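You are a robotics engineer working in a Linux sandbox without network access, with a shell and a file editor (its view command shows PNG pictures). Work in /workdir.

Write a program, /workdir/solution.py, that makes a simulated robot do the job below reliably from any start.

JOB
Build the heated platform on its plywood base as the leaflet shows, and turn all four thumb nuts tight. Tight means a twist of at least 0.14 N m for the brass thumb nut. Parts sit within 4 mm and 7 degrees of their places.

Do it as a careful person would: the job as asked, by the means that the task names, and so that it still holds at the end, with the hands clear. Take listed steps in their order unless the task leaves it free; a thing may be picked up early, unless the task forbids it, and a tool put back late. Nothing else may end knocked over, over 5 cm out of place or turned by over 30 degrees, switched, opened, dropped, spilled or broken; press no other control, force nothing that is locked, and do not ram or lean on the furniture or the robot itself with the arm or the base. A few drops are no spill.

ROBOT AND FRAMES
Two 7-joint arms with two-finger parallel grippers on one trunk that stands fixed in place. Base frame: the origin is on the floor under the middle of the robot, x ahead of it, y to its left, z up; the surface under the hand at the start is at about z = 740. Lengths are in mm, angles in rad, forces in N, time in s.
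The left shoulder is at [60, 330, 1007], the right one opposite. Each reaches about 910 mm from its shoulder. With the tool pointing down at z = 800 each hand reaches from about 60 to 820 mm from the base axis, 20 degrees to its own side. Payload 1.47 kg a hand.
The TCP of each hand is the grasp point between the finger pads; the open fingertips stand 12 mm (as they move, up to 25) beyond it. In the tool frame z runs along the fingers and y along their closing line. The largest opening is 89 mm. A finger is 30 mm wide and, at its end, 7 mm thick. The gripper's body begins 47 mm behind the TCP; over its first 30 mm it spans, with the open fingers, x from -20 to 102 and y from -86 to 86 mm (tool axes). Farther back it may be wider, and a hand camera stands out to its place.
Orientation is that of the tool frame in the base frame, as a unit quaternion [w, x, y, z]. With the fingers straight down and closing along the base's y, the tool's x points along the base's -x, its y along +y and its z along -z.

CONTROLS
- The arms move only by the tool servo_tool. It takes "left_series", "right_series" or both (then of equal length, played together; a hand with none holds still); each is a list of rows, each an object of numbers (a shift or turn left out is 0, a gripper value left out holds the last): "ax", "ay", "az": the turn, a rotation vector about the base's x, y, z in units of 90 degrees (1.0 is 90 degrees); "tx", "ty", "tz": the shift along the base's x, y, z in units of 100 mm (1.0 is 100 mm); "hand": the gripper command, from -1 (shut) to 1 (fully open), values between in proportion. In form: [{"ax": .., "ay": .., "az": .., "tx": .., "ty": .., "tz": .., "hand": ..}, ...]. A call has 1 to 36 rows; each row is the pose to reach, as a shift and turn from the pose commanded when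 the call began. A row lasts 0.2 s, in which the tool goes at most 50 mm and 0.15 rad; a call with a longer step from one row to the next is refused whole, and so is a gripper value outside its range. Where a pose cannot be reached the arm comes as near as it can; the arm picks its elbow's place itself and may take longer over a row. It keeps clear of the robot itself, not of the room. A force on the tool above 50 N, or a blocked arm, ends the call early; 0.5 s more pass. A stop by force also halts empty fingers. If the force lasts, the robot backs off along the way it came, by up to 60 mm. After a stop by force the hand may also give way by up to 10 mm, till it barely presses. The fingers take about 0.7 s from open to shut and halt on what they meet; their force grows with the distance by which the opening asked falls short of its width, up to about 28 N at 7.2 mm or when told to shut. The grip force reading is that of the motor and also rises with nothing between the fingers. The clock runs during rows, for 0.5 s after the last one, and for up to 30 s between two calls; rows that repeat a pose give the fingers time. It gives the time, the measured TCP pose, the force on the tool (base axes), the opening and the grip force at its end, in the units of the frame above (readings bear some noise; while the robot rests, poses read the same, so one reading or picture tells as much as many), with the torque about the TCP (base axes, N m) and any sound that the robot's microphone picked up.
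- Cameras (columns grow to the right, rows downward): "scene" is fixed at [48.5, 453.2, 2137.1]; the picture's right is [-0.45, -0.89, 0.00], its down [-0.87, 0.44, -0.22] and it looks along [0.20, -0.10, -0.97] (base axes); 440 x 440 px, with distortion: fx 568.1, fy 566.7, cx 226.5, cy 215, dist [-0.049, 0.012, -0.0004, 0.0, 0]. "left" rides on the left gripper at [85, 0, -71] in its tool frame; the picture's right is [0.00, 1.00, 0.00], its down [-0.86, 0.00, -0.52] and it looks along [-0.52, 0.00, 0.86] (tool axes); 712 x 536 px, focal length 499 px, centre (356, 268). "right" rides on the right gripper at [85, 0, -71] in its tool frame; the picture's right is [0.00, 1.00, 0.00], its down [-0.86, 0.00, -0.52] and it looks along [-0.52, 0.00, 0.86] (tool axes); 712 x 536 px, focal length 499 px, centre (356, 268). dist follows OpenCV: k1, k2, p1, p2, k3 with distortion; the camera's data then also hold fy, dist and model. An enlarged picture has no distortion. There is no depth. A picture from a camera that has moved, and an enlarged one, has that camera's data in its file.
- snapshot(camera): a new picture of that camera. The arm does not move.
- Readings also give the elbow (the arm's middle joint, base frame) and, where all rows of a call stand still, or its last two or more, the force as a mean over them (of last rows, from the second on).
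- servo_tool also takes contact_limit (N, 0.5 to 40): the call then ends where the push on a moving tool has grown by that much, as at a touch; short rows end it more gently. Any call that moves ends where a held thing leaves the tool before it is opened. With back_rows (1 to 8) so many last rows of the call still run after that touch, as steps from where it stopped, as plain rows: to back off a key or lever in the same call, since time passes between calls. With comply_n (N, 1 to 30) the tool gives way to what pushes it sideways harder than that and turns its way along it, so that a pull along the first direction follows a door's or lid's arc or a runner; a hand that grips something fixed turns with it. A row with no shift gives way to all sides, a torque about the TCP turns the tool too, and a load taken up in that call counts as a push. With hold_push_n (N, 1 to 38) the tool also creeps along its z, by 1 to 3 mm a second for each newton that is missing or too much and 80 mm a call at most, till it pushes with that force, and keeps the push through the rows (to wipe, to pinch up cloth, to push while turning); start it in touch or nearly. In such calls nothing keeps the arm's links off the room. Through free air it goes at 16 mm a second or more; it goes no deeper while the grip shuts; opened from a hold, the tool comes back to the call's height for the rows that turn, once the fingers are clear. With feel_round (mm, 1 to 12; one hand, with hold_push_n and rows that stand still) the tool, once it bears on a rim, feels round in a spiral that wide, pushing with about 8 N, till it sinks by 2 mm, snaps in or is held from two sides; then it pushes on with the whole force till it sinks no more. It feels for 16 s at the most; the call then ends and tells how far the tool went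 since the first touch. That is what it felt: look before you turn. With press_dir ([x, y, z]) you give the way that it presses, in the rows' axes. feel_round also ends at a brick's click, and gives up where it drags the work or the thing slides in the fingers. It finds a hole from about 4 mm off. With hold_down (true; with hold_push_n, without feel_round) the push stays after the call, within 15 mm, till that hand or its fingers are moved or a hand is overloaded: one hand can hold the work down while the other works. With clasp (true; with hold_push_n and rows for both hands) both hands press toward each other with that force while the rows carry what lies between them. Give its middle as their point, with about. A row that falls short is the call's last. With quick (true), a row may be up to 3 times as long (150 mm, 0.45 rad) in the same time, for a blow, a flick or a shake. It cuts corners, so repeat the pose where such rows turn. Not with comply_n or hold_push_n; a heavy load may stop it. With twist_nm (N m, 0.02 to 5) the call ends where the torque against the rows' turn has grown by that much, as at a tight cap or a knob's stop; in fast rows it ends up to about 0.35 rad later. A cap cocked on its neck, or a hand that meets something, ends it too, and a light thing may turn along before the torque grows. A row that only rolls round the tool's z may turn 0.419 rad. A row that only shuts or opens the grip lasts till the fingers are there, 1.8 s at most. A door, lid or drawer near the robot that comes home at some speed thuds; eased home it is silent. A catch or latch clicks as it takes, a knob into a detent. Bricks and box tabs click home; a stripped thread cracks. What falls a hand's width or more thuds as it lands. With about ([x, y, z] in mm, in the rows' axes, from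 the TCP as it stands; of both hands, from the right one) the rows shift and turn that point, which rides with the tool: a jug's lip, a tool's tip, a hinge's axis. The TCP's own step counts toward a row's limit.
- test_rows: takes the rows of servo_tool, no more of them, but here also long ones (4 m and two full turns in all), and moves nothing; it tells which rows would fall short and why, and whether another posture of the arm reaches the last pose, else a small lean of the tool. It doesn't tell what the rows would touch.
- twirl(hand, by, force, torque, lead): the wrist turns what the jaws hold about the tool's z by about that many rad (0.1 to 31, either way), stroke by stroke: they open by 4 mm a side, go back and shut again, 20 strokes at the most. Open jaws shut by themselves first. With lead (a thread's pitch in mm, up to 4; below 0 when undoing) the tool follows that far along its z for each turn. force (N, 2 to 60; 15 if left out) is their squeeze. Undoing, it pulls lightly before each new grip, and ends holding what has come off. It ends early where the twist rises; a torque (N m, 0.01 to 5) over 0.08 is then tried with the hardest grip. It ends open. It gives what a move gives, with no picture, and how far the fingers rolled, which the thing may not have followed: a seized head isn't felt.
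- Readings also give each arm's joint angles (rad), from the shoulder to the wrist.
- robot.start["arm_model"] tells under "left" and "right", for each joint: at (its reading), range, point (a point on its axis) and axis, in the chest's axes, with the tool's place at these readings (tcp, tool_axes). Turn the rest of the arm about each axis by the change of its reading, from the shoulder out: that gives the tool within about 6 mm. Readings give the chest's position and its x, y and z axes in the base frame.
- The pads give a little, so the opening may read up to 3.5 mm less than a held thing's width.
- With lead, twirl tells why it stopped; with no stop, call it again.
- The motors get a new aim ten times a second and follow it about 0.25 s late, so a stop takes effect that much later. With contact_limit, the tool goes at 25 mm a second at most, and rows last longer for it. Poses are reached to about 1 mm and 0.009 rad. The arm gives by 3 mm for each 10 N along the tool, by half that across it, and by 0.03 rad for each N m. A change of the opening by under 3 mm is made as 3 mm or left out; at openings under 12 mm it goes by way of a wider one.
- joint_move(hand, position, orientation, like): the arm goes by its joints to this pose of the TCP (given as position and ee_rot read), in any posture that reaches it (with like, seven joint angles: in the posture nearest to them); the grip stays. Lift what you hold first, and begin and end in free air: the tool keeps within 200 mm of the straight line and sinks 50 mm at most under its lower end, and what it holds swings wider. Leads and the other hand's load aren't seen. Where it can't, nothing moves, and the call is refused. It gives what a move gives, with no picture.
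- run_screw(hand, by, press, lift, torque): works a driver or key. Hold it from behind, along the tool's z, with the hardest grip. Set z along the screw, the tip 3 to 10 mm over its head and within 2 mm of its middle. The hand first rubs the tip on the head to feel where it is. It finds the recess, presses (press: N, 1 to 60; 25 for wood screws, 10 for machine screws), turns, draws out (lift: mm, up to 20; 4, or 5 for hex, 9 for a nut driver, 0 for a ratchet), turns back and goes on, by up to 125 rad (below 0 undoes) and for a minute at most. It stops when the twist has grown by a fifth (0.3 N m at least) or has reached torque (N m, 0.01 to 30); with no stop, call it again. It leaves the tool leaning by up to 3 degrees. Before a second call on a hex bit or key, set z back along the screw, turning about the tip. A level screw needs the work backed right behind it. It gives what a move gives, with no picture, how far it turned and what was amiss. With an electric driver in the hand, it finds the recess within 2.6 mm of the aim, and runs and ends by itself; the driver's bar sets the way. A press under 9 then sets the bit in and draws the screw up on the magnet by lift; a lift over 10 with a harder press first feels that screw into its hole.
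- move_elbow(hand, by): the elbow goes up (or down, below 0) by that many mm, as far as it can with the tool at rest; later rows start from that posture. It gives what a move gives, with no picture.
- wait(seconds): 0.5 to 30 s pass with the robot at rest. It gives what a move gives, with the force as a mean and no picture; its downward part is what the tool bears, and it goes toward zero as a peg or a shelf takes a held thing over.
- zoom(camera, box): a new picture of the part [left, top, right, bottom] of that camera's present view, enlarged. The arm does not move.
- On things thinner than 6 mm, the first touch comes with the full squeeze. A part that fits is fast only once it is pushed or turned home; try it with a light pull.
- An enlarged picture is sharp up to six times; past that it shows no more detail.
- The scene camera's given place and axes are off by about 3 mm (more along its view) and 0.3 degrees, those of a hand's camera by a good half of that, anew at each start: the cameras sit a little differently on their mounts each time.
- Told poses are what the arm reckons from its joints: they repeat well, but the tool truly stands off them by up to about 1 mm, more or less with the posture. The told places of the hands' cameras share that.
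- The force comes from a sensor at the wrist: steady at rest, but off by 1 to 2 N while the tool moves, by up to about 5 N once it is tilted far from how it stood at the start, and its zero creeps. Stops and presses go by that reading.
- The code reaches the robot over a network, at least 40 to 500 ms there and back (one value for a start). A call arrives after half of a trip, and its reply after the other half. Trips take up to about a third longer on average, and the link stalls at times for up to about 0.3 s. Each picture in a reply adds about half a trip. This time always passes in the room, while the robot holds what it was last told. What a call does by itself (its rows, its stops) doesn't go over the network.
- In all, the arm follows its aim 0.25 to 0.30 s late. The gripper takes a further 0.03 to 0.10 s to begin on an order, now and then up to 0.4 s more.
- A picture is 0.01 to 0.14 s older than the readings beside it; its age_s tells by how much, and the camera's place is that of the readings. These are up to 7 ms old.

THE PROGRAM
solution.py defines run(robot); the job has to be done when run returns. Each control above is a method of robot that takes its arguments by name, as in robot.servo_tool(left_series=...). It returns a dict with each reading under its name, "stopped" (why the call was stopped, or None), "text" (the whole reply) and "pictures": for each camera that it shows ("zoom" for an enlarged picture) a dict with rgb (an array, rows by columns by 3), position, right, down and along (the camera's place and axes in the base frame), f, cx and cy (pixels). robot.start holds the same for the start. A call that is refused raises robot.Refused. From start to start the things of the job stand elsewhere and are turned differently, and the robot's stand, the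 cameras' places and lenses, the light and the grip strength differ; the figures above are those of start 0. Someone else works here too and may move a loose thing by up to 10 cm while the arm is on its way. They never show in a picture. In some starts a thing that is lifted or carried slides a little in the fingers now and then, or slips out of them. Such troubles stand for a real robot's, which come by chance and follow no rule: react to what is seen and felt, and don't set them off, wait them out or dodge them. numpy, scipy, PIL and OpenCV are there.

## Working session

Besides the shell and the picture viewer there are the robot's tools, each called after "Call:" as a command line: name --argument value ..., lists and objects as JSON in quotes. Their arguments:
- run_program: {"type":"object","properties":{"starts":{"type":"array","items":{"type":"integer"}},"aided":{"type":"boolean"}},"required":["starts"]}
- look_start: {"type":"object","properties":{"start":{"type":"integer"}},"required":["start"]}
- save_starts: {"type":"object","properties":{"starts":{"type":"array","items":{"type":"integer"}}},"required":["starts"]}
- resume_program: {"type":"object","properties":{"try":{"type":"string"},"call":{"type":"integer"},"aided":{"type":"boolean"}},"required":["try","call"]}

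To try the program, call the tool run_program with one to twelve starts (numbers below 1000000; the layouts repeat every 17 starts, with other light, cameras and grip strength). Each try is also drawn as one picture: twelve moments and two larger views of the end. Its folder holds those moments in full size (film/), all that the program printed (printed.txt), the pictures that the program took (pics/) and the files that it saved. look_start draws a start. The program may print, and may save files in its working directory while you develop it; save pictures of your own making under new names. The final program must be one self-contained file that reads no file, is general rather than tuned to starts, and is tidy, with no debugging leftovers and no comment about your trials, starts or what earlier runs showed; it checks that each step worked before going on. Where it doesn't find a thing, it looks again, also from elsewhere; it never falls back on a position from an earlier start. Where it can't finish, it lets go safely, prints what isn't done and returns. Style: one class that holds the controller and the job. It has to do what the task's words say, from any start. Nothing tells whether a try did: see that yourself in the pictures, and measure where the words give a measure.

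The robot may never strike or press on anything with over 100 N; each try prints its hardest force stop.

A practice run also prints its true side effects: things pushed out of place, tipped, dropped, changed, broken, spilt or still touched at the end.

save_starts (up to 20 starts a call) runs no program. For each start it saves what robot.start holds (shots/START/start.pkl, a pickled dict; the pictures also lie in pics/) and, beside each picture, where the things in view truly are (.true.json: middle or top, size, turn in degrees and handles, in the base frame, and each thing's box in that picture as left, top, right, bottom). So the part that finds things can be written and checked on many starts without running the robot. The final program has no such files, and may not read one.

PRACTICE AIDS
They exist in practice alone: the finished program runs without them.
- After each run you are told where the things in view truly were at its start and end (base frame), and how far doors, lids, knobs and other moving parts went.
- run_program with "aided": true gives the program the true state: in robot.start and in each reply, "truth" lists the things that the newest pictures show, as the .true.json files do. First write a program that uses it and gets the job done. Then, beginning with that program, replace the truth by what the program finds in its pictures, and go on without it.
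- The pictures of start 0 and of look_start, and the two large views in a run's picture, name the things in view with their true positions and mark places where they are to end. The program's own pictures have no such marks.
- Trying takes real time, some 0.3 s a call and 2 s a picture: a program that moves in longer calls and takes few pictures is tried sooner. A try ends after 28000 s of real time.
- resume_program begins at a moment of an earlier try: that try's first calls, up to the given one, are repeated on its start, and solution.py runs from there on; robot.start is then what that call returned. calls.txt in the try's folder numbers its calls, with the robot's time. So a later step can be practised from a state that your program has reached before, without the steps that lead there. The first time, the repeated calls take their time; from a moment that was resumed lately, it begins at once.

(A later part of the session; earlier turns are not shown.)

```bash
cd /workdir; cat src/e_find.py src/e_plan.py
```

```text
# ---------------------------------------------------------------------------------------------------- finding things

LYING = (3, 3, 0.5, 0.004, 0.004, 0.1)   # the spread of a fit for a part that keeps its height and tilt


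def reddish(colours):
    return (colours[..., 0] > 1.42 * colours[..., 1] + 3) & (colours[..., 0] > 1.7 * colours[..., 2])


def bluish(colours):
    return (colours[..., 2] > 1.25 * colours[..., 0] + 8) & (colours[..., 1] > colours[..., 0])


def find_mat(view):
    """The pose of the middle of the blue mat's top, and the share of it that shows."""
    xs, ys = np.arange(0, 1100, 10.0), np.arange(-800, 1200, 10.0)
    grid = lattice(xs, ys, [MAT_TOP])
    blue = (shows(view, grid) & bluish(colours_at(view, grid))).reshape(len(xs), len(ys)).astype(np.float32)
    cells, best = lattice(np.arange(-450, 451, 10), np.arange(-450, 451, 10), [0]), []
    for yaw in np.radians(np.arange(-45, 46)):
        beyond = (np.abs(apply(spin(Z, -yaw), cells)[:, :2]) - MAT_HALF).max(1).reshape(91, 91)
        kernel = np.clip(-beyond / 5, -1, 1) * (beyond < 30)
        score = cv2.filter2D(blue, -1, kernel / kernel.clip(0).sum(), borderType=cv2.BORDER_CONSTANT)
        i, j = np.unravel_index(score.argmax(), score.shape)
        best.append((score[i, j], xs[i], ys[j], yaw))
    share, x, y, yaw = max(best)
    return pose((x, y, MAT_TOP), Z * yaw), share


def shifts_within(reach, step, heights=(0,)):
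    return lattice(spaced(-reach, reach, step), spaced(-reach, reach, step), heights)


def turns_within(where, reach, step, about=np.zeros(3), axis=Z):
    """The pose under a range of turns about an axis through one of its points."""
    return [turned_about(where, apply(where, about), axis * angle) for angle in spaced(-reach, reach, step)]


def true_camera(views):
    """How the camera truly sits in the tool's frame, from its views of the open fingers."""
    shape, views = fingers(FULL_OPENING), [seen_from(view, CAMERA) for view in views]
    for view in views:
        view.screens = []
    shifts = shifts_within(4, 1, spaced(-7, 7, 1)) @ CAMERA[:3, :3].T
    guess = search(views[0], shape, [np.eye(4)], shifts, 0.8, ())[0][1]
    where, _ = fit(views, shape, guess, (2, 2, 3, 0.004, 0.004, 0.004), axes=CAMERA, mean=np.eye(4))
    return inv(where) @ CAMERA


def find_leaflet(view, mat):
    """The pose of the leaflet, which stands behind the mat and leans back."""
    guesses = turns_within(mat @ pose((260, 0, TABLE - MAT_TOP)) @ spin(Y, LEAFLET_LEAN), 0.2, 0.02)
    shifts = lattice(spaced(-90, 90, 6), spaced(-240, 240, 6), [0]) @ mat[:3, :3].T
    return max(search(view, LEAFLET, guesses, shifts, 6, ()), key=lambda f: f[0], default=(0, guesses[10]))[1]


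def find_base(view, mat):
    """The rough pose of the plywood base, which lies about the middle of the mat."""
    return search(view, BASE, turns_within(mat @ pose((0, 0, 9)), PI, 0.04), shifts_within(70, 5), 5)[0][1]


def cover(view, solids):
    """A mask of where the solids lie in the picture."""
    mask = np.zeros(view.rgb.shape[:2], np.uint8)
    for shape, where, *_ in solids:
        for corners in corner_sets(shape):
            pixels = np.clip(project(view, apply(where, corners)), -9999, 9999)
            cv2.fillConvexPoly(mask, cv2.convexHull(pixels.astype(np.int32)), 1)
    return mask


def grown(mask, pixels, operation=cv2.MORPH_DILATE):
    return cv2.morphologyEx(mask, operation, cv2.getStructuringElement(cv2.MORPH_ELLIPSE, (2 * int(pixels) + 1,) * 2))


def scale_on_mat(view):
    return scale_at(view, on_plane(view, view.size / 2, MAT_TOP))


def filled(mask):
    """A mask of each blob, without its holes."""
    return [cv2.drawContours(np.zeros_like(mask), [outline], 0, 1, -1)
            for outline in cv2.findContours(mask, cv2.RETR_EXTERNAL, cv2.CHAIN_APPROX_NONE)[0] if len(outline) > 12]


def outlines(view, solids):
    """A mask of the solids' edges."""
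    mask = np.zeros(view.rgb.shape[:2], np.uint8)
    for shape, where in solids:
        for point, way in zip(apply(where, shape.points), 2.5 * shape.tangents @ where[:3, :3].T):
            if (point - view.eye) @ view.camera[:3, 2] > 30:
                cv2.line(mask, *map(tuple, project(view, [point - way, point + way]).astype(int)), 1)
    return mask


def strange_patches(view, solids, board, mat):
    """Masks of the patches near the mat whose edges or colour nothing known explains."""
    scale = scale_on_mat(view)
    blur = max(1.0, round(scale / 2))
    slope = blur * np.sqrt(sum(np.sum(np.square(cv2.Scharr(smoothed(view, blur), cv2.CV_32F, *d) / 16), 2)
                               for d in ((1, 0), (0, 1))))
    bare = grown(cover(view, [(box(*np.outer(MAT_HALF, SIDES), (0, 0)), mat)]), 1.5 * scale, cv2.MORPH_ERODE)
    bare, colours = bare > grown(cover(view, [(BOARD, board)]), 2 * scale), view.rgb.astype(np.float32)
    odd = (slope > 22) | (bare & ~bluish(colours)) | (reddish(colours) & (colours[..., 0] > 130))
    rows, columns = np.nonzero(odd & (grown(cover(view, [*solids, *view.screens]), 1 + 2.5 * scale) == 0))
    x, y, _ = apply(inv(mat), on_plane(view, np.c_[columns, rows], TABLE)).T
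    near = (x > -MAT_HALF[0] - 42) & (x < MAT_HALF[0] + 130) & (np.abs(y) < MAT_HALF[1] + 130)
    busy = np.zeros(odd.shape, np.uint8)
    busy[rows[near], columns[near]] = 1
    rims = grown(outlines(view, [(MAT, mat), (BOARD, board)]), 1 + 2 * scale)
    busy &= 1 - rims | grown(grown(busy & 1 - rims, 0.5 * scale, cv2.MORPH_OPEN), 7 * scale)
    busy = sum(filled(grown(busy, 5 * scale, cv2.MORPH_CLOSE)), np.zeros_like(busy))
    return [patch for patch in filled(grown(busy, 2.7 * scale, cv2.MORPH_OPEN)) if patch.sum() > 40 * scale ** 2]


def on_floor(kind, turn, points=None):
    """The pose of a part that is turned so and touches the floor, with its middle over the origin."""
    low = apply(turn, kind.points if points is None else points)[:, 2].min()
    return pose(np.r_[-apply(turn, kind.middle)[:2], -low]) @ turn


def ways_to_rest(kind, stand=True):
    """Each way that a part may lie, the usual one first: what shows of it, and its pose on the floor."""
    ways = [(kind.shape, on_floor(kind, rest)) for rest in kind.rests]
    if stand and kind.stand:
        ways.insert(0, (join(kind.shape, kind.stand), on_floor(kind, np.eye(4), extent_of(kind.stand))))
    return ways


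def stands_on_axis(kind, where):
    return kind.axis is not None and abs(where[2, :3] @ kind.axis) > 0.9


def settle(views, kind, shape, guess, reach, others):
    """Refines the pose of a part that keeps its height and tilt, and is within reach of the guess."""
    step = max(reach / 4, 0.6)
    swing_reach = 0 if stands_on_axis(kind, guess) else min(1.2 * reach / kind.radius, 0.5)
    found = search(views[0], shape, turns_within(guess, swing_reach, step / kind.radius, kind.middle),
                   shifts_within(reach, step), step, others)
    if not found:
        return guess, 0.0
    return fit(views, shape, found[0][1], LYING, 1.2 * step + 0.5, others)


def settle_leaning(views, kind, guess, others):
    """Refines the pose of a part that may lean on something."""
    most = min(0.42, 9 / kind.radius)
    leans = [np.zeros(3)] + [most * apply(spin(Z, angle), X) for angle in np.arange(8) * PI / 4]
    guesses = [shifted(turned_about(guess, apply(guess, kind.middle), lean), Z * rise)
               for lean in leans for rise in (-4, 0, 4)]
    found = [fit(views, kind.shape, where, (3, 3, 3, 0.15, 0.15, 0.15), 2.5, others)
             for _, where in search(views[0], kind.shape, guesses, shifts_within(5, 1), 1, others)[:4]]
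    return max(found, key=lambda f: f[1], default=(guess, 0.0))


def share_shown(view, shape, where, others):
    return shows(view, apply(where, edges_in_sight(shape, apply(inv(where), view.eye))[0]), others).mean()


def core_of(kind, where):
    """Points a little inside the part."""
    return apply(where, kind.middle + 0.85 * (kind.points[::5] - kind.middle))


def right_colour(view, kind, where, others):
    core = core_of(kind, where)
    red = reddish(colours_at(view, core[shows(view, core, others)]))
    return len(red) > 0 and (red.mean() > 0.3 if kind.red else red.mean() < 0.8)


def likeness(reading, kind, where, share):
    """The share of edges borne out: less for a partly hidden part, none for one off its patch or of the wrong colour."""
    view, core = reading.view, core_of(kind, where)
    shown = share_shown(view, reading.shape, where, reading.others)
    if shown < 0.4 or not right_colour(view, kind, where, reading.others):
        return 0.0
    columns, rows = project(view, core[shows(view, core, reading.others)]).astype(int).T
    return share * shown ** 0.3 * (reading.room[rows, columns].mean() > 0.75)


def readings_of(view, patch, kind, ways, level_at, others):
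    """Rough ways to read a patch as a part of this kind."""
    step, scale = max(2.0, kind.radius / 16), scale_on_mat(view)
    red = np.sum(reddish(view.rgb[patch > 0].astype(float)))
    extent = max(cv2.minAreaRect(cv2.findNonZero(patch))[1]) / scale
    if extent < 0.8 * min(kind.radius, 60) or (red if kind.red else patch.sum() - red) < 30 * scale ** 2:
        return []
    pitch, room = max(int(step * scale), 1), grown(patch, 3 * scale)
    cells = np.argwhere(room[::pitch, ::pitch])[:, ::-1] * pitch
    found = []
    for level, (shape, rest) in itertools.product(np.unique(level_at(on_plane(view, cells, MAT_TOP + 5))), ways):
        places = on_plane(view, cells, level + apply(rest, kind.middle)[2]) * [1, 1, 0]
        places = places[np.any([level_at(places + by) == level for by in shifts_within(0.3 * kind.radius, 99)], 0)]
        if len(places):
            guess = shifted(rest, places.mean(0) + level * Z)
            alike = any(gap(ABOUT_FACE @ rest, rest @ twin)[1] < 0.1 for twin in kind.twins)
            reach = 0 if stands_on_axis(kind, guess) else PI / 2 if alike else PI
            guesses = turns_within(guess, reach, 1.6 * step / kind.radius, kind.middle)
            found += [Record(score=score, view=view, room=room, shape=shape, pose=where, reach=1.3 * step, others=others)
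                      for score, where in search(view, shape, guesses, places - places.mean(0), step)[:2]]
    return sorted(found, key=lambda r: -r.score)[:6]


# ---------------------------------------------------------------------------------------------------- planning grasps
# A hold is a frame on a part, with z along the fingers and y along their closing line. The TCP lies in its x-z plane,
# at a sideways offset and a depth. A crowd is the points of all that a hand must keep clear of, each with a margin.

def spun(kind, where):
    """The pose, and for a round part also its turns about its axis, beginning with one whose x axis lies level."""
    if kind.axis is None:
        return [where]
    level = np.arctan2(-where[2, 0], where[2, :3] @ np.cross(kind.axis, X))
    return [where @ spin(kind.axis, level + k * PI / 12) for k in range(24)]


def equals(kind, where):
    """All the poses in which a part is as good as in this one."""
    return [other for twin in kind.twins for other in spun(kind, where @ twin)]


def quarter_turns(kind, where):
    """How many quarter turns a part lies from upright."""
    return round(np.arccos(np.clip(max(p[2, 2] for p in equals(kind, where)), -1, 1)) / (PI / 2))


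def aligned(kind, where, seat):
    """Of the poses that are as good as the seat, the one that is turned least from where."""
    options = [seat @ twin for twin in kind.twins]
    if kind.axis is not None:
        options = [pose(p[:3, 3], turned(where, swing(where[:3, :3] @ kind.axis, p[:3, :3] @ kind.axis))[:3, :3])
                   for p in options]
    return min(options, key=lambda p: gap(where, p)[1])


def holds_on(kind):
    holds = []
    for place, side, k in itertools.product(kind.grips, SIDES, range(24)):
        if kind.axis is not None and (k if place.axis @ kind.axis else side < 0):
            continue
        across, along = side * place.axis, X if place.axis @ Z else -Z
        frame = pose(place.points.mean(0), np.c_[np.cross(across, along), across, along]) @ spin(Y, k * PI / 12)
        points = apply(inv(frame), place.points[::1 + len(place.points) // 400 * 2])
        count = int((np.abs(points[:, 0]).max() + 10) / 3)
        holds.append(Record(frame=frame, width=place.width, points=points, offsets=3.0 * np.arange(-count, count + 1),
                            middle=apply(inv(frame), kind.middle)))
    return holds


def hand_room(points, margins, width, opening, offsets):
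    """For each sideways offset, how deep the hand may go, closing from opening to width, before it meets a point."""
    x, y, z = points[:, 0], np.abs(points[:, 1]), points[:, 2]
    tip, out = max(tip_at(width), tip_at(opening)), opening / 2
    blocks = [(-16.05, 16.05, width / 2, out + 6.84, tip, 4.2), (-7.8, 7.8, width / 2, out + 14.1, tip - 10, 2.4),
              (-11, 11, width / 2, out + 29, tip - 35, 0)]
    blocks += [(c[0] - h[0] - 4, c[0] + h[0] + 4, 0, h[1] + 4, c[2] + h[2] + 4, 4)
               for c, h in zip(*(values[..., 0].T for values in cells_of(WRIST)[:2]))]
    room = np.full(len(offsets), 99.0)
    for low, high, inner, outer, front, corner in blocks:
        beside = np.maximum(np.maximum(inner - y, y - outer), 0)
        near = (beside <= margins) & (z < front + 10) & (x > low + offsets[0] - 5) & (x < high + offsets[-1] + 5)
        if near.any():
            radius, aside = corner + np.sqrt(margins[near] ** 2 - beside[near] ** 2), x[near] - offsets[:, None]
            bulge = radius ** 2 - np.maximum(np.maximum(low + corner - aside, aside - high + corner), 0) ** 2
            room = np.minimum(room, np.where(bulge < 0, 99, z[near] - front + corner - np.sqrt(np.abs(bulge))).min(1))
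    return room


def own_room(kind, hold, opening):
    """How deep the part itself lets the hand go, and no deeper than is of use."""
    points = apply(inv(hold.frame), kind.points)
    points[np.abs(points[:, 1]) < hold.width / 2 + 0.6, 1] = 0
    useful = min(hold.points[:, 2].min() + 16, hold.points[:, 2].max() + 6) - pad_end(hold.width)
    return np.minimum(useful, hand_room(points, np.full(len(points), 1.0), hold.width, opening, hold.offsets))


def hold_costs(hold, depths):
    """For each sideways offset, how poorly the pads hold the part at that depth."""
    x, z = hold.points[:, 0] - hold.offsets[:, None], hold.points[:, 2]
    bite = np.clip(np.minimum(PAD_HALF - np.abs(x), depths[:, None] + pad_end(hold.width) - z), 0, 5) + 1e-9
    weights = bite / bite.sum(1, keepdims=True)
    mid_x, mid_z = np.sum(weights * x, 1), np.sum(weights * z, 1)
    spread = np.sqrt(np.sum(weights * ((x - mid_x[:, None]) ** 2 + (z - mid_z[:, None]) ** 2), 1)) + 1e-9
    lever = np.abs(hold.middle[0] - hold.offsets - mid_x)
    costs = 5 / bite.max(1) + 4 / np.minimum(spread, 5) + np.abs(mid_x) / 8 + lever / 15
    return np.where((bite.max(1) < 2.5) | (spread < 1), np.inf, costs)


def stances(hold, places, most_tilt, deepest, opening):
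    """The ways to have a hand on the hold, with the part in one of the places."""
    found = []
    for place in places:
        frame = place.pose @ hold.frame
        tilt = np.arccos(np.clip(-frame[2, 2], -1, 1))
        if tilt <= most_tilt:
            room = hand_room(apply(inv(frame), place.crowd.points), place.crowd.margins, hold.width, opening, hold.offsets)
            depths = np.minimum(deepest, room)
            found.append(Record(place=place, frame=frame, depths=depths, costs=hold_costs(hold, depths), joints={},
                                cost=place.cost + 3 * tilt ** 2))
    return [stance for stance in found if np.isfinite(stance.costs).any()]


def best_grasp(kind, picks, goals, most_tilt, play, arms, effort):
    """The best way for one of the arms to take the part from one of the picks to one of the goals, or None.

    play is how much wider than the part the hand opens at each end, and effort rates an arm's two postures.
    """
    options = []
    for hold in holds_on(kind):
        if all(max(-(p.pose[2, :3] @ hold.frame[:3, 2]) for p in places) >= np.cos(most)
               for places, most in ((picks, STEEPEST), (goals, most_tilt))):
            openings = [float(np.clip(hold.width + more, 13, FULL_OPENING)) for more in play]
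            deepest = own_room(kind, hold, max(openings))
            if most_tilt < 0.1:
                deepest[hold.offsets != 0] = -99
            ends = stances(hold, goals, most_tilt, deepest, openings[1])
            for start, end in itertools.product(ends and stances(hold, picks, STEEPEST, deepest, openings[0]), ends):
                costs = np.maximum(start.costs, end.costs)
                options.append((costs.min() + start.cost + end.cost, costs.argmin(), hold, start, end, openings))
    best = Record(cost=np.inf, arm=None)
    for cost, k, hold, start, end, openings in sorted(options, key=lambda o: o[0]):
        if cost >= best.cost:
            break
        tcp = pose((hold.offsets[k], 0, min(start.depths[k], end.depths[k])))
        for arm in arms:
            postures = []
            for stance in (start, end):
                if (arm.side, k) not in stance.joints and all(p is not None for p in postures):
                    stance.joints[arm.side, k] = posture(arm.chain, stance.frame @ tcp)
                postures.append(stance.joints.get((arm.side, k)))
            if all(p is not None for p in postures) and cost + effort(arm, *postures) < best.cost:
                best = Record(cost=cost + effort(arm, *postures), arm=arm, pose=start.place.pose, goal=end.place.pose,
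                              tool=hold.frame @ tcp, width=hold.width, openings=openings)
    return best if best.arm else None
```

```bash
cd /workdir; cat src/f_arm.py src/g_world.py src/h_handle.py
```

```text
# ---------------------------------------------------------------------------------------------------------- the job

CRUISE = 818.0    # the height that a travelling hand and its load keep above
STANDOFF = 40.0   # how far back from a grasp the hand takes its close look
STATIONS = (-280, 350, 135, -80)   # places along the mat from which it is surveyed


class PlatformBuilder:
    """The controller and the job. A step that fails raises RuntimeError, and is then tried afresh."""

    def __init__(self, robot):
        self.robot = robot
        self.readings = dict(robot.start)
        chest = pose(self.readings["chest position"], np.array(self.readings["chest axes"]).T)
        self.arms = []
        for side, outward in (("left", 1), ("right", -1)):
            chain = chain_of(robot.start["arm_model"][side], chest)
            rest = pose((chain.points[0][0] + 200, chain.points[0][1] + 250 * outward, 1000), Z * (PI + outward)) @ DOWN
            self.arms.append(Record(side=side, chain=chain, rest=rest, camera=CAMERA, held=None, hold=None))
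            self.take_aim(self.arms[-1])
        self.mat = self.base = self.leaflet = self.last_seen = None
        self.things, self.stands, self.ghosts = [], [], []

    # ------------------------------------------------------------------------------------------------------ readings

    def call(self, control, **arguments):
        reply = getattr(self.robot, control)(**arguments)
        self.readings.update(reply)
        return reply

    def reading(self, arm, name):
        return np.array(self.readings[f"{arm.side}_{name}"], float)

    def tool(self, arm):
        turn = Rotation.from_quat(np.roll(self.reading(arm, "ee_rot"), -1)).as_matrix()
        return pose(self.reading(arm, "position"), turn)

    def opening(self, arm):
        return float(self.reading(arm, "opening"))

    def look(self, arm, points=None):
        """A view from the hand's camera, enlarged to the points if any are given."""
        if points is None:
            reply = self.call("snapshot", camera=arm.side)
        else:
            whole = seen_from(view_of(self.robot.start["pictures"][arm.side]), self.tool(arm) @ arm.camera)
            pixels = np.clip(project(whole, points), 0, whole.size)
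            half = np.clip(np.max(np.ptp(pixels, axis=0) / whole.size), 1 / 6, 1) * whole.size / 2
            middle = np.clip((pixels.min(0) + pixels.max(0)) / 2, half, whole.size - half)
            reply = self.call("zoom", camera=arm.side, box=[int(v) for v in np.r_[middle - half, middle + half].round()])
        view, opening = view_of(next(iter(reply["pictures"].values()))), round(self.opening(arm) * 2) / 2
        view.tool = pose(self.reading(arm, "position"), view.camera[:3, :3] @ CAMERA[:3, :3].T)
        view.screens = [(fingers(opening), view.tool, 0.4), (knuckles(opening), view.tool, 0)]
        return seen_from(view, view.tool @ arm.camera)

    # -------------------------------------------------------------------------------------------------------- motion

    def take_aim(self, arm):
        """After a move that ended by itself, the commanded pose is known only from where the tool stands."""
        arm.aim, arm.doubt = self.tool(arm), 1.0

    def trim_aim(self, arm):
        """Each landing in free air tells a little more about the commanded pose."""
        tool, arm.doubt = self.tool(arm), arm.doubt / (1 + arm.doubt) + 0.02
        arm.aim = turned(shifted(arm.aim, arm.doubt * (tool - arm.aim)[:3, 3]), arm.doubt * turn_between(arm.aim, tool))

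    def play(self, arm, poses, width=None, **options):
        """Runs the poses as rows. Gives why the arm stopped early, or None."""
        stopped = None
        while poses and not stopped:
            count = next((k for k, p in enumerate(poses[:36]) if gap(arm.aim, p)[1] > 2.9), 36)
            rows = []
            for p in poses[:count]:
                steps = np.r_[(p[:3, 3] - arm.aim[:3, 3]) / 100, turn_between(arm.aim, p) / (PI / 2)]
                rows.append(dict(zip(("tx", "ty", "tz", "ax", "ay", "az"), map(float, steps))))
                if width is not None:
                    rows[-1]["hand"] = float(np.clip(2 * width / FULL_OPENING - 1, -1, 1))
            stopped = self.call("servo_tool", **{f"{arm.side}_series": rows}, **options)["stopped"]
            arm.aim, poses = poses[:count][-1], poses[count:]
        if stopped or "hold_push_n" in options:
            self.take_aim(arm)
        self.check_load(arm)
        return stopped

    def check_load(self, arm):
        if arm.held and self.opening(arm) < 2:
            self.forget(arm.held, self.reading(arm, "position"))
            arm.held = None
            raise RuntimeError("it slipped out of the fingers")

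    def move(self, arm, *targets, step=45.0, **options):
        """Goes straight from target to target. Gives why the arm stopped early, or None."""
        poses = [arm.aim]
        for target in targets:
            poses += path(poses[-1], target, step)
        return self.play(arm, poses[1:], **options)

    def grip(self, arm, width):
        self.play(arm, [arm.aim], width)

    def bulk(self, arm):
        """Points round the hand and its load, in the tool's frame."""
        load = [apply(arm.hold, extent_of(arm.held.kind.shape))] if arm.held else []
        return np.vstack([extent_of(fingers(20)), skin(WRIST, 30), *load])

    def raised(self, arm, tool):
        return shifted(tool, Z * max(0, CRUISE - apply(tool, self.bulk(arm))[:, 2].min()))

    def route(self, arm, start, end, roll):
        """Poses across the mat. Near the leaflet, the hand turns over the mat's middle."""
        poses = path(start, end, roll=roll)
        if any(distance(LEAFLET, apply(inv(self.leaflet) @ p, self.bulk(arm))).min() < 25 for p in poses[:-1]):
            middle = apply(self.mat, apply(inv(self.mat), (start + end)[:3, 3] / 2) * [0, 1, 1])
            before, after = pose(middle, start[:3, :3]), pose(middle, end[:3, :3])
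            poses = path(start, before) + path(before, after, roll=roll) + path(after, end)
        return [self.raised(arm, p) for p in poses]

    def travel(self, arm, target, width=None):
        """Goes up, across and down to the target."""
        for other in self.arms:
            if other is not arm and target is not arm.rest:
                self.park(other)
        joints = posture(arm.chain, target)
        roll = None if joints is None else roll_by_joints(arm.chain, self.reading(arm, "joint angles"), joints)
        start, end = self.raised(arm, arm.aim), self.raised(arm, target)
        stopped = self.play(arm, path(arm.aim, start) + self.route(arm, start, end, roll) + path(end, target), width)
        if not stopped and joints is not None and not self.arrived(arm, target):
            self.take_aim(arm)
            self.move(arm, shifted(self.raised(arm, arm.aim), 70 * Z))
            above = shifted(end, 70 * Z)
            self.call("joint_move", hand=arm.side, position=above[:3, 3].tolist(), like=joints.tolist(),
                      orientation=np.roll(Rotation.from_matrix(above[:3, :3]).as_quat(), 1).tolist())
            self.take_aim(arm)
            stopped = self.move(arm, target)
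        if stopped or not self.arrived(arm, target):
            self.take_aim(arm)
            raise RuntimeError(f"the {arm.side} hand did not get there")
        self.trim_aim(arm)

    def arrived(self, arm, target):
        shift, turn = gap(self.tool(arm), target)
        return shift < 6 and turn < 0.06

    def park(self, arm):
        if not self.arrived(arm, arm.rest):
            self.travel(arm, arm.rest)

    def look_down(self, arms, place, headings):
        """Takes a camera, with the fingers wide open, to a place in the mat's frame. Gives the arm, or None."""
        options = []
        for arm, heading, tilt in itertools.product(arms, headings, (0.35, 0.15)):
            tool = pose(turn=self.mat[:3, :3]) @ spin(Z, heading) @ spin(Y, tilt) @ DOWN
            tool = shifted(tool, apply(self.mat, place) - (tool @ CAMERA)[:3, 3])
            joints = posture(arm.chain, tool)
            if joints is not None:
                options.append((self.effort(arm, joints) - 5 * tilt, arm, tool))
        if not options:
            return None
        _, arm, tool = min(options, key=lambda option: option[0])
        self.travel(arm, tool, FULL_OPENING)
        return arm

    def effort(self, arm, *postures):
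        """A cost for going through the postures, and for being near the joints' limits in them."""
        steps = np.abs(np.diff([self.reading(arm, "joint angles"), *postures], axis=0)).max(1).sum()
        room = np.minimum(postures - arm.chain.limits[0], arm.chain.limits[1] - postures)
        stretch = np.maximum(1.0 - np.array(postures)[:, 3], 0).sum()
        return 0.15 * steps + np.maximum(0.5 - room, 0).sum() + stretch + 0.7 * self.arrived(arm, arm.rest)

    # ------------------------------------------------------------------------------------------ what lies on the table

    def solids(self, but=None):
        """All that is known to stand on the table, as (shape, pose, margin for hiding things)."""
        fixed = [(MAT, self.mat), (BASE, self.base), (LEAFLET, self.leaflet), *self.stands]
        held = [but] + [arm.held for arm in self.arms]
        parts = [(thing.kind.shape, thing.pose) for thing in self.things if all(thing is not h for h in held)]
        return [(shape, where, -0.7) for shape, where in fixed + parts]

    def solids_near(self, point, reach, but=None):
        return [solid for solid in self.solids(but) if distance(solid[0], apply(inv(solid[1]), [point]))[0] < reach]

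    def level_at(self, points):
        """The height of the flat thing that a part would lie on at these places."""
        levels = np.full(len(points), TABLE)
        for shape, where, _ in self.solids():
            if any(shape is flat for flat in (MAT, BASE, HEATER.shape)):
                centre, half = shape.boxes[0]
                inside = np.all(np.abs(apply(inv(where), points) - centre)[:, :2] < half[:2], 1)
                levels[inside] = apply(where, centre + half * Z)[2]
        return levels

    def overlap(self, points, but=None):
        """How deep the points reach into anything."""
        near = self.solids_near(points.mean(0), norm(points - points.mean(0), 1).max(), but)
        return max([-distance(shape, apply(inv(where), points)).min() for shape, where, _ in near], default=-9.0)

    def loose(self, kind=None):
        return [thing for thing in self.things if thing.seat is None and (kind is None or thing.kind is kind)]

    def missing(self, kind):
        return sum(len(seats) for k, seats in STEPS if k is kind) - sum(thing.kind is kind for thing in self.things)

    def forget(self, thing, near):
        """Drops a part from the map; the search for it will begin near this place."""
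        self.things = [other for other in self.things if other is not thing]
        self.last_seen = near

    def move_base(self, where):
        for thing in self.things:
            if thing.seat is not None:
                thing.pose = where @ inv(self.base) @ thing.pose
        self.base = where

    # ------------------------------------------------------------------------------------------------- finding parts

    def survey(self):
        """Calibrates both hand cameras, and maps the mat, the leaflet, the base and the parts."""
        self.find_layout()
        views = []
        for arm, stations in zip(self.arms[::-1], (STATIONS[:1], STATIONS[1:])):
            own = [self.look(arm) for y in stations if self.look_down([arm], (10, y, 330), (PI / 2, -PI / 2))]
            if not own:
                self.grip(arm, FULL_OPENING)
                own = [self.look(arm)]
            arm.camera = true_camera(own)
            views += [seen_from(view, view.tool @ arm.camera) for view in own]
        self.map_out(views)

    def find_layout(self):
        """Finds the mat and the leaflet in the scene camera's picture."""
        view = view_of(self.robot.start["pictures"]["scene"])
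        self.mat, share = find_mat(view)
        if share < 0.2:
            view = view_of(self.call("snapshot", camera="scene")["pictures"]["scene"])
            self.mat, share = find_mat(view)
        if share < 0.1:
            raise RuntimeError("the mat is not in sight")
        self.leaflet, self.last_seen = find_leaflet(view, self.mat), self.mat[:3, 3]

    def map_out(self, views):
        level = (0.2, 1e-4, 1e-4)
        self.mat, _ = fit(views, MAT, self.mat, (10, 10, *level, 0.03), 16)
        self.leaflet, _ = fit(views, LEAFLET, self.leaflet, (8, 8, *level, 0.03), 12)
        fits = [fit(views, BASE, find_base(view, self.mat), (5, 5, *level, 0.05), 6) for view in views
                if shows(view, self.mat[None, :3, 3])[0]]
        self.base, share = max(fits, key=lambda f: f[1], default=(None, 0))
        if share < 0.4:
            raise RuntimeError("the plywood base is not in sight")
        for view in views:
            view.screens.append((box((-95, 122), (-76, 90), (0, 0.1)), self.base, 0))
        for least, ways in ((0.76, 1), (0.8, 9), (0.7, 9)):
            self.find_parts(views, least, ways)

    def patches(self, view):
        solids = [(FITTINGS, self.base), (FENCES, self.base), (CUT_FACES, self.base), (LEAFLET_ROOM, self.leaflet), *self.solids()[3:]]
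        return strange_patches(view, solids, self.base, self.mat)

    def find_parts(self, views, least, ways=9):
        """Looks in the views for the parts whose place isn't known, the big ones first."""
        for kind in BIG_FIRST:
            while self.missing(kind) and self.find_some(kind, views, least, ways_to_rest(kind)[:ways]):
                pass

    def find_some(self, kind, views, least, ways):
        rough, fine, wanted = [], [], self.missing(kind)
        for view in views:
            for patch in self.patches(view):
                place = on_plane(view, np.argwhere(patch).mean(0)[::-1], MAT_TOP)
                rough += readings_of(view, patch, kind, ways, self.level_at, self.solids_near(place, kind.radius + 50))
        for r in sorted(rough, key=lambda r: -r.score):
            sure = [f for f in fine if f.score > 0.88 and self.has_room(kind, f.pose)]
            if (len(sure) < wanted and len(fine) < 10 + 6 * wanted and all(gap(f.pose, r.pose)[0] > 14 for f in sure)
                    and likeness(r, kind, r.pose, 1)):
                r.pose, share = settle([r.view], kind, r.shape, r.pose, r.reach, r.others)
                r.score = likeness(r, kind, r.pose, share)
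                fine.append(r)
        if least < 0.7 and not any(f.score > 0.85 and self.has_room(kind, f.pose) for f in fine):
            for f in sorted(fine, key=lambda f: -f.score)[:3]:
                where, share = settle_leaning([f.view], kind, f.pose, f.others)
                fine.append(Record(pose=where, shape=kind.shape, score=likeness(f, kind, where, share) - 0.06))
        for f in sorted(fine, key=lambda f: -f.score):
            ghost = any(k is kind and gap(where, f.pose)[0] < 8 for k, where in self.ghosts)
            if f.score > (0.85 if ghost else least) and self.missing(kind) and self.has_room(kind, f.pose):
                self.things.append(Record(kind=kind, pose=f.pose, seat=None, score=f.score, failures=0))
                self.stands += [(kind.stand, f.pose)] * (f.shape is not kind.shape)
        return self.missing(kind) < wanted

    def has_room(self, kind, where):
        twice = any(thing.kind is kind and gap(thing.pose, where)[0] < 10 for thing in self.things)
        return not twice and self.overlap(apply(where, kind.points[::2])) < 2.5

    def check_things(self, view):
        """Forgets the loose parts that the view shows to be no longer where they were."""
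        for thing in self.loose():
            kind, others = thing.kind, self.solids_near(thing.pose[:3, 3], thing.kind.radius + 50, thing)
            if share_shown(view, kind.shape, thing.pose, others) > 0.8:
                where, share = settle([view], kind, kind.shape, thing.pose, 3, others)
                if share < 0.5 or not right_colour(view, kind, where, others):
                    self.forget(thing, self.last_seen)

    def search_view(self, arm, least):
        """Takes a view, and a closer one of each patch in it that is still unexplained."""
        view = self.look(arm)
        self.check_things(view)
        self.find_parts([view], 0.76)
        for patch in sorted(self.patches(view), key=lambda patch: -patch.sum())[:4]:
            if any(map(self.missing, BIG_FIRST)):
                spot = on_plane(view, cv2.convexHull(cv2.findNonZero(patch))[:, 0], MAT_TOP)
                self.find_parts([self.look(arm, np.vstack([spot + by for by in shifts_within(25, 50)]))], least)

    def hunt(self, kind):
        """Looks for the missing parts round where one was last and along the mat; for one of this kind, from all sides."""
        x, y, _ = apply(inv(self.mat), self.mat[:3, 3] if self.last_seen is None else self.last_seen)
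        self.last_seen = None
        places = [(np.clip(x, -130, 130), y, 300)] + [(10, s, 330) for s in sorted(STATIONS, key=lambda s: abs(s - y))]
        places += [(side, s, 330) for side in (130, -110) for s in (*STATIONS, -400, 470)]
        rounds = ((0.62, (PI / 2, -PI / 2)), (0.5, (0, PI, PI / 4, -PI / 4)))
        for count, ((least, headings), place) in enumerate(itertools.product(rounds, places)):
            if self.loose(kind) and (count > len(STATIONS) or not any(map(self.missing, BIG_FIRST))):
                return
            arm = self.look_down(self.arms, place, headings)
            if arm:
                self.search_view(arm, least)
        if not self.loose(kind):
            raise RuntimeError("it is nowhere to be seen")

    # ------------------------------------------------------------------------------------------------------ planning

    def crowd(self, kind, where, margin, but):
        """What a hand on a part in this pose has to keep clear of."""
        centre, reach = apply(where, kind.middle), kind.radius + 45
        floor = centre + np.vstack([shifts_within(reach, 3), shifts_within(300, 15)])
        floor[:, 2] = self.level_at(floor)
        points = np.vstack([apply(self.mat, MAT.points), apply(self.base, BOARD.points),
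                            *(apply(place, skin(shape, 2.0)) for shape, place, *_ in
                              [(FITTINGS, self.base), (FENCES, self.base), *self.solids(but)[3:]])])
        points = np.vstack([points[norm((points - centre)[:, :2], 1) < reach + 15], points[::9]])
        leaflet = apply(self.leaflet, skin(LEAFLET, 7.0))
        margins = np.repeat([1.2, margin, margin + 6], [len(floor), len(points), len(leaflet)])
        points = np.vstack([floor, points, leaflet])
        near = norm(points - centre, 1) < 380
        return Record(points=points[near], margins=margins[near])

    def free_spots(self, thing, arm):
        """Clear places on the mat that both this arm and the one nearest to the base reach well."""
        spots = apply(self.mat, lattice(*(spaced(-h, h, 15) for h in MAT_HALF - 25), [0]))
        room = np.min([distance(shape, apply(inv(where), spots + 4 * Z)) for shape, where, _ in self.solids()[1:]], 0)
        room = np.minimum(room, (MAT_HALF + 15 - np.abs(apply(inv(self.mat), spots)[:, :2])).min(1)) - thing.kind.radius
        builder = min(self.arms, key=lambda a: norm(a.chain.points[0] - self.base[:3, 3]))
        costs = norm(spots - thing.pose[:3, 3], 1) / 500 + np.maximum(45 - room, 0) / 15
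        for reach in (norm((spots - a.chain.points[0])[:, :2], 1) for a in (arm, builder)):
            costs += np.maximum(np.abs(reach - 470) - 130, 0) / 25
        costs[room < 8] = np.inf
        for _ in range(3):
            if np.isfinite(costs.min()):
                spot = spots[costs.argmin()]
                yield spot, costs.min()
                costs[norm(spots - spot, 1) < 70] = np.inf

    def plan(self, thing, seat):
        """A grasp that takes a part to its seat or, with seat None, to a better place and way to lie."""
        kind = thing.kind
        for margins, play in (((3.0, 1.5), (10, 6)), ((1.2, 0.4), (6, 4))):
            crowd = self.crowd(kind, thing.pose, margins[0], thing)
            picks = [Record(pose=where, crowd=crowd, cost=0) for where in spun(kind, thing.pose)]
            if seat is None:
                grasps = [best_grasp(kind, picks, self.ways_to_set_down(thing, arm), STEEPEST, play, [arm], self.effort)
                          for arm in self.arms]
                grasp = min(filter(None, grasps), key=lambda g: g.cost, default=None)
            else:
                crowd = self.crowd(kind, self.base @ seat, margins[1], thing)
                goals = [Record(pose=where, crowd=crowd, cost=0) for where in equals(kind, self.base @ seat)]
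                grasp = best_grasp(kind, picks, goals, 0.05 if kind is NUT else 0.6, play, self.arms, self.effort)
            if grasp:
                return grasp
        return None

    def ways_to_set_down(self, thing, arm):
        kind, goals = thing.kind, []
        for spot, cost in self.free_spots(thing, arm):
            crowd = self.crowd(kind, pose(spot), 5.0, thing)
            for rest in kind.rests + kind.leaning:
                turns = np.arccos(rest[2, 2]) / (PI / 2) * (kind.axis is not Y)
                if turns < quarter_turns(kind, thing.pose) + 0.1:
                    upright = stands_on_axis(kind, rest)
                    for heading in [0] if upright else np.arange(8) * PI / 4:
                        poses = equals(kind, pose(spot, Z * heading) @ on_floor(kind, rest))
                        poses = poses[::12] if kind.axis is Z and not upright else poses
                        goals += [Record(pose=where, crowd=crowd, cost=cost + 8 * turns) for where in poses]
        return goals

    def lies_under(self, thing, by, grow):
        """Whether the part, shifted so, would have another part over it."""
        points = apply(shifted(thing.pose, by), thing.kind.points[::2])
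        return any(hides(other.kind.shape, apply(inv(other.pose), points[0] + 9999 * Z), apply(inv(other.pose), points),
                         grow).any() for other in self.loose() if other is not thing)

    def way_out(self, thing, tool, width):
        """The shortest level shift that brings a part, with the hand on it, out from under the other parts."""
        if not self.lies_under(thing, 0, -2):
            return None
        body, hand = apply(thing.pose, thing.kind.points), apply(tool, skin(fingers(width), 4.0))
        body = body[np.abs(body[:, 2] - body[:, 2].mean()) < 0.3 * np.ptp(body[:, 2])]
        ways = [unit(apply(spin(Z, k * PI / 18), thing.pose[:3, 0]) * [1, 1, 0]) for k in range(36)]
        for length in range(4, 140, 4):
            ways = [way for way in ways if self.overlap(np.vstack([body, hand]) + way * length, thing) < -0.5]
            for way in ways:
                if not self.lies_under(thing, way * length, 4):
                    return way * length
        return None
```

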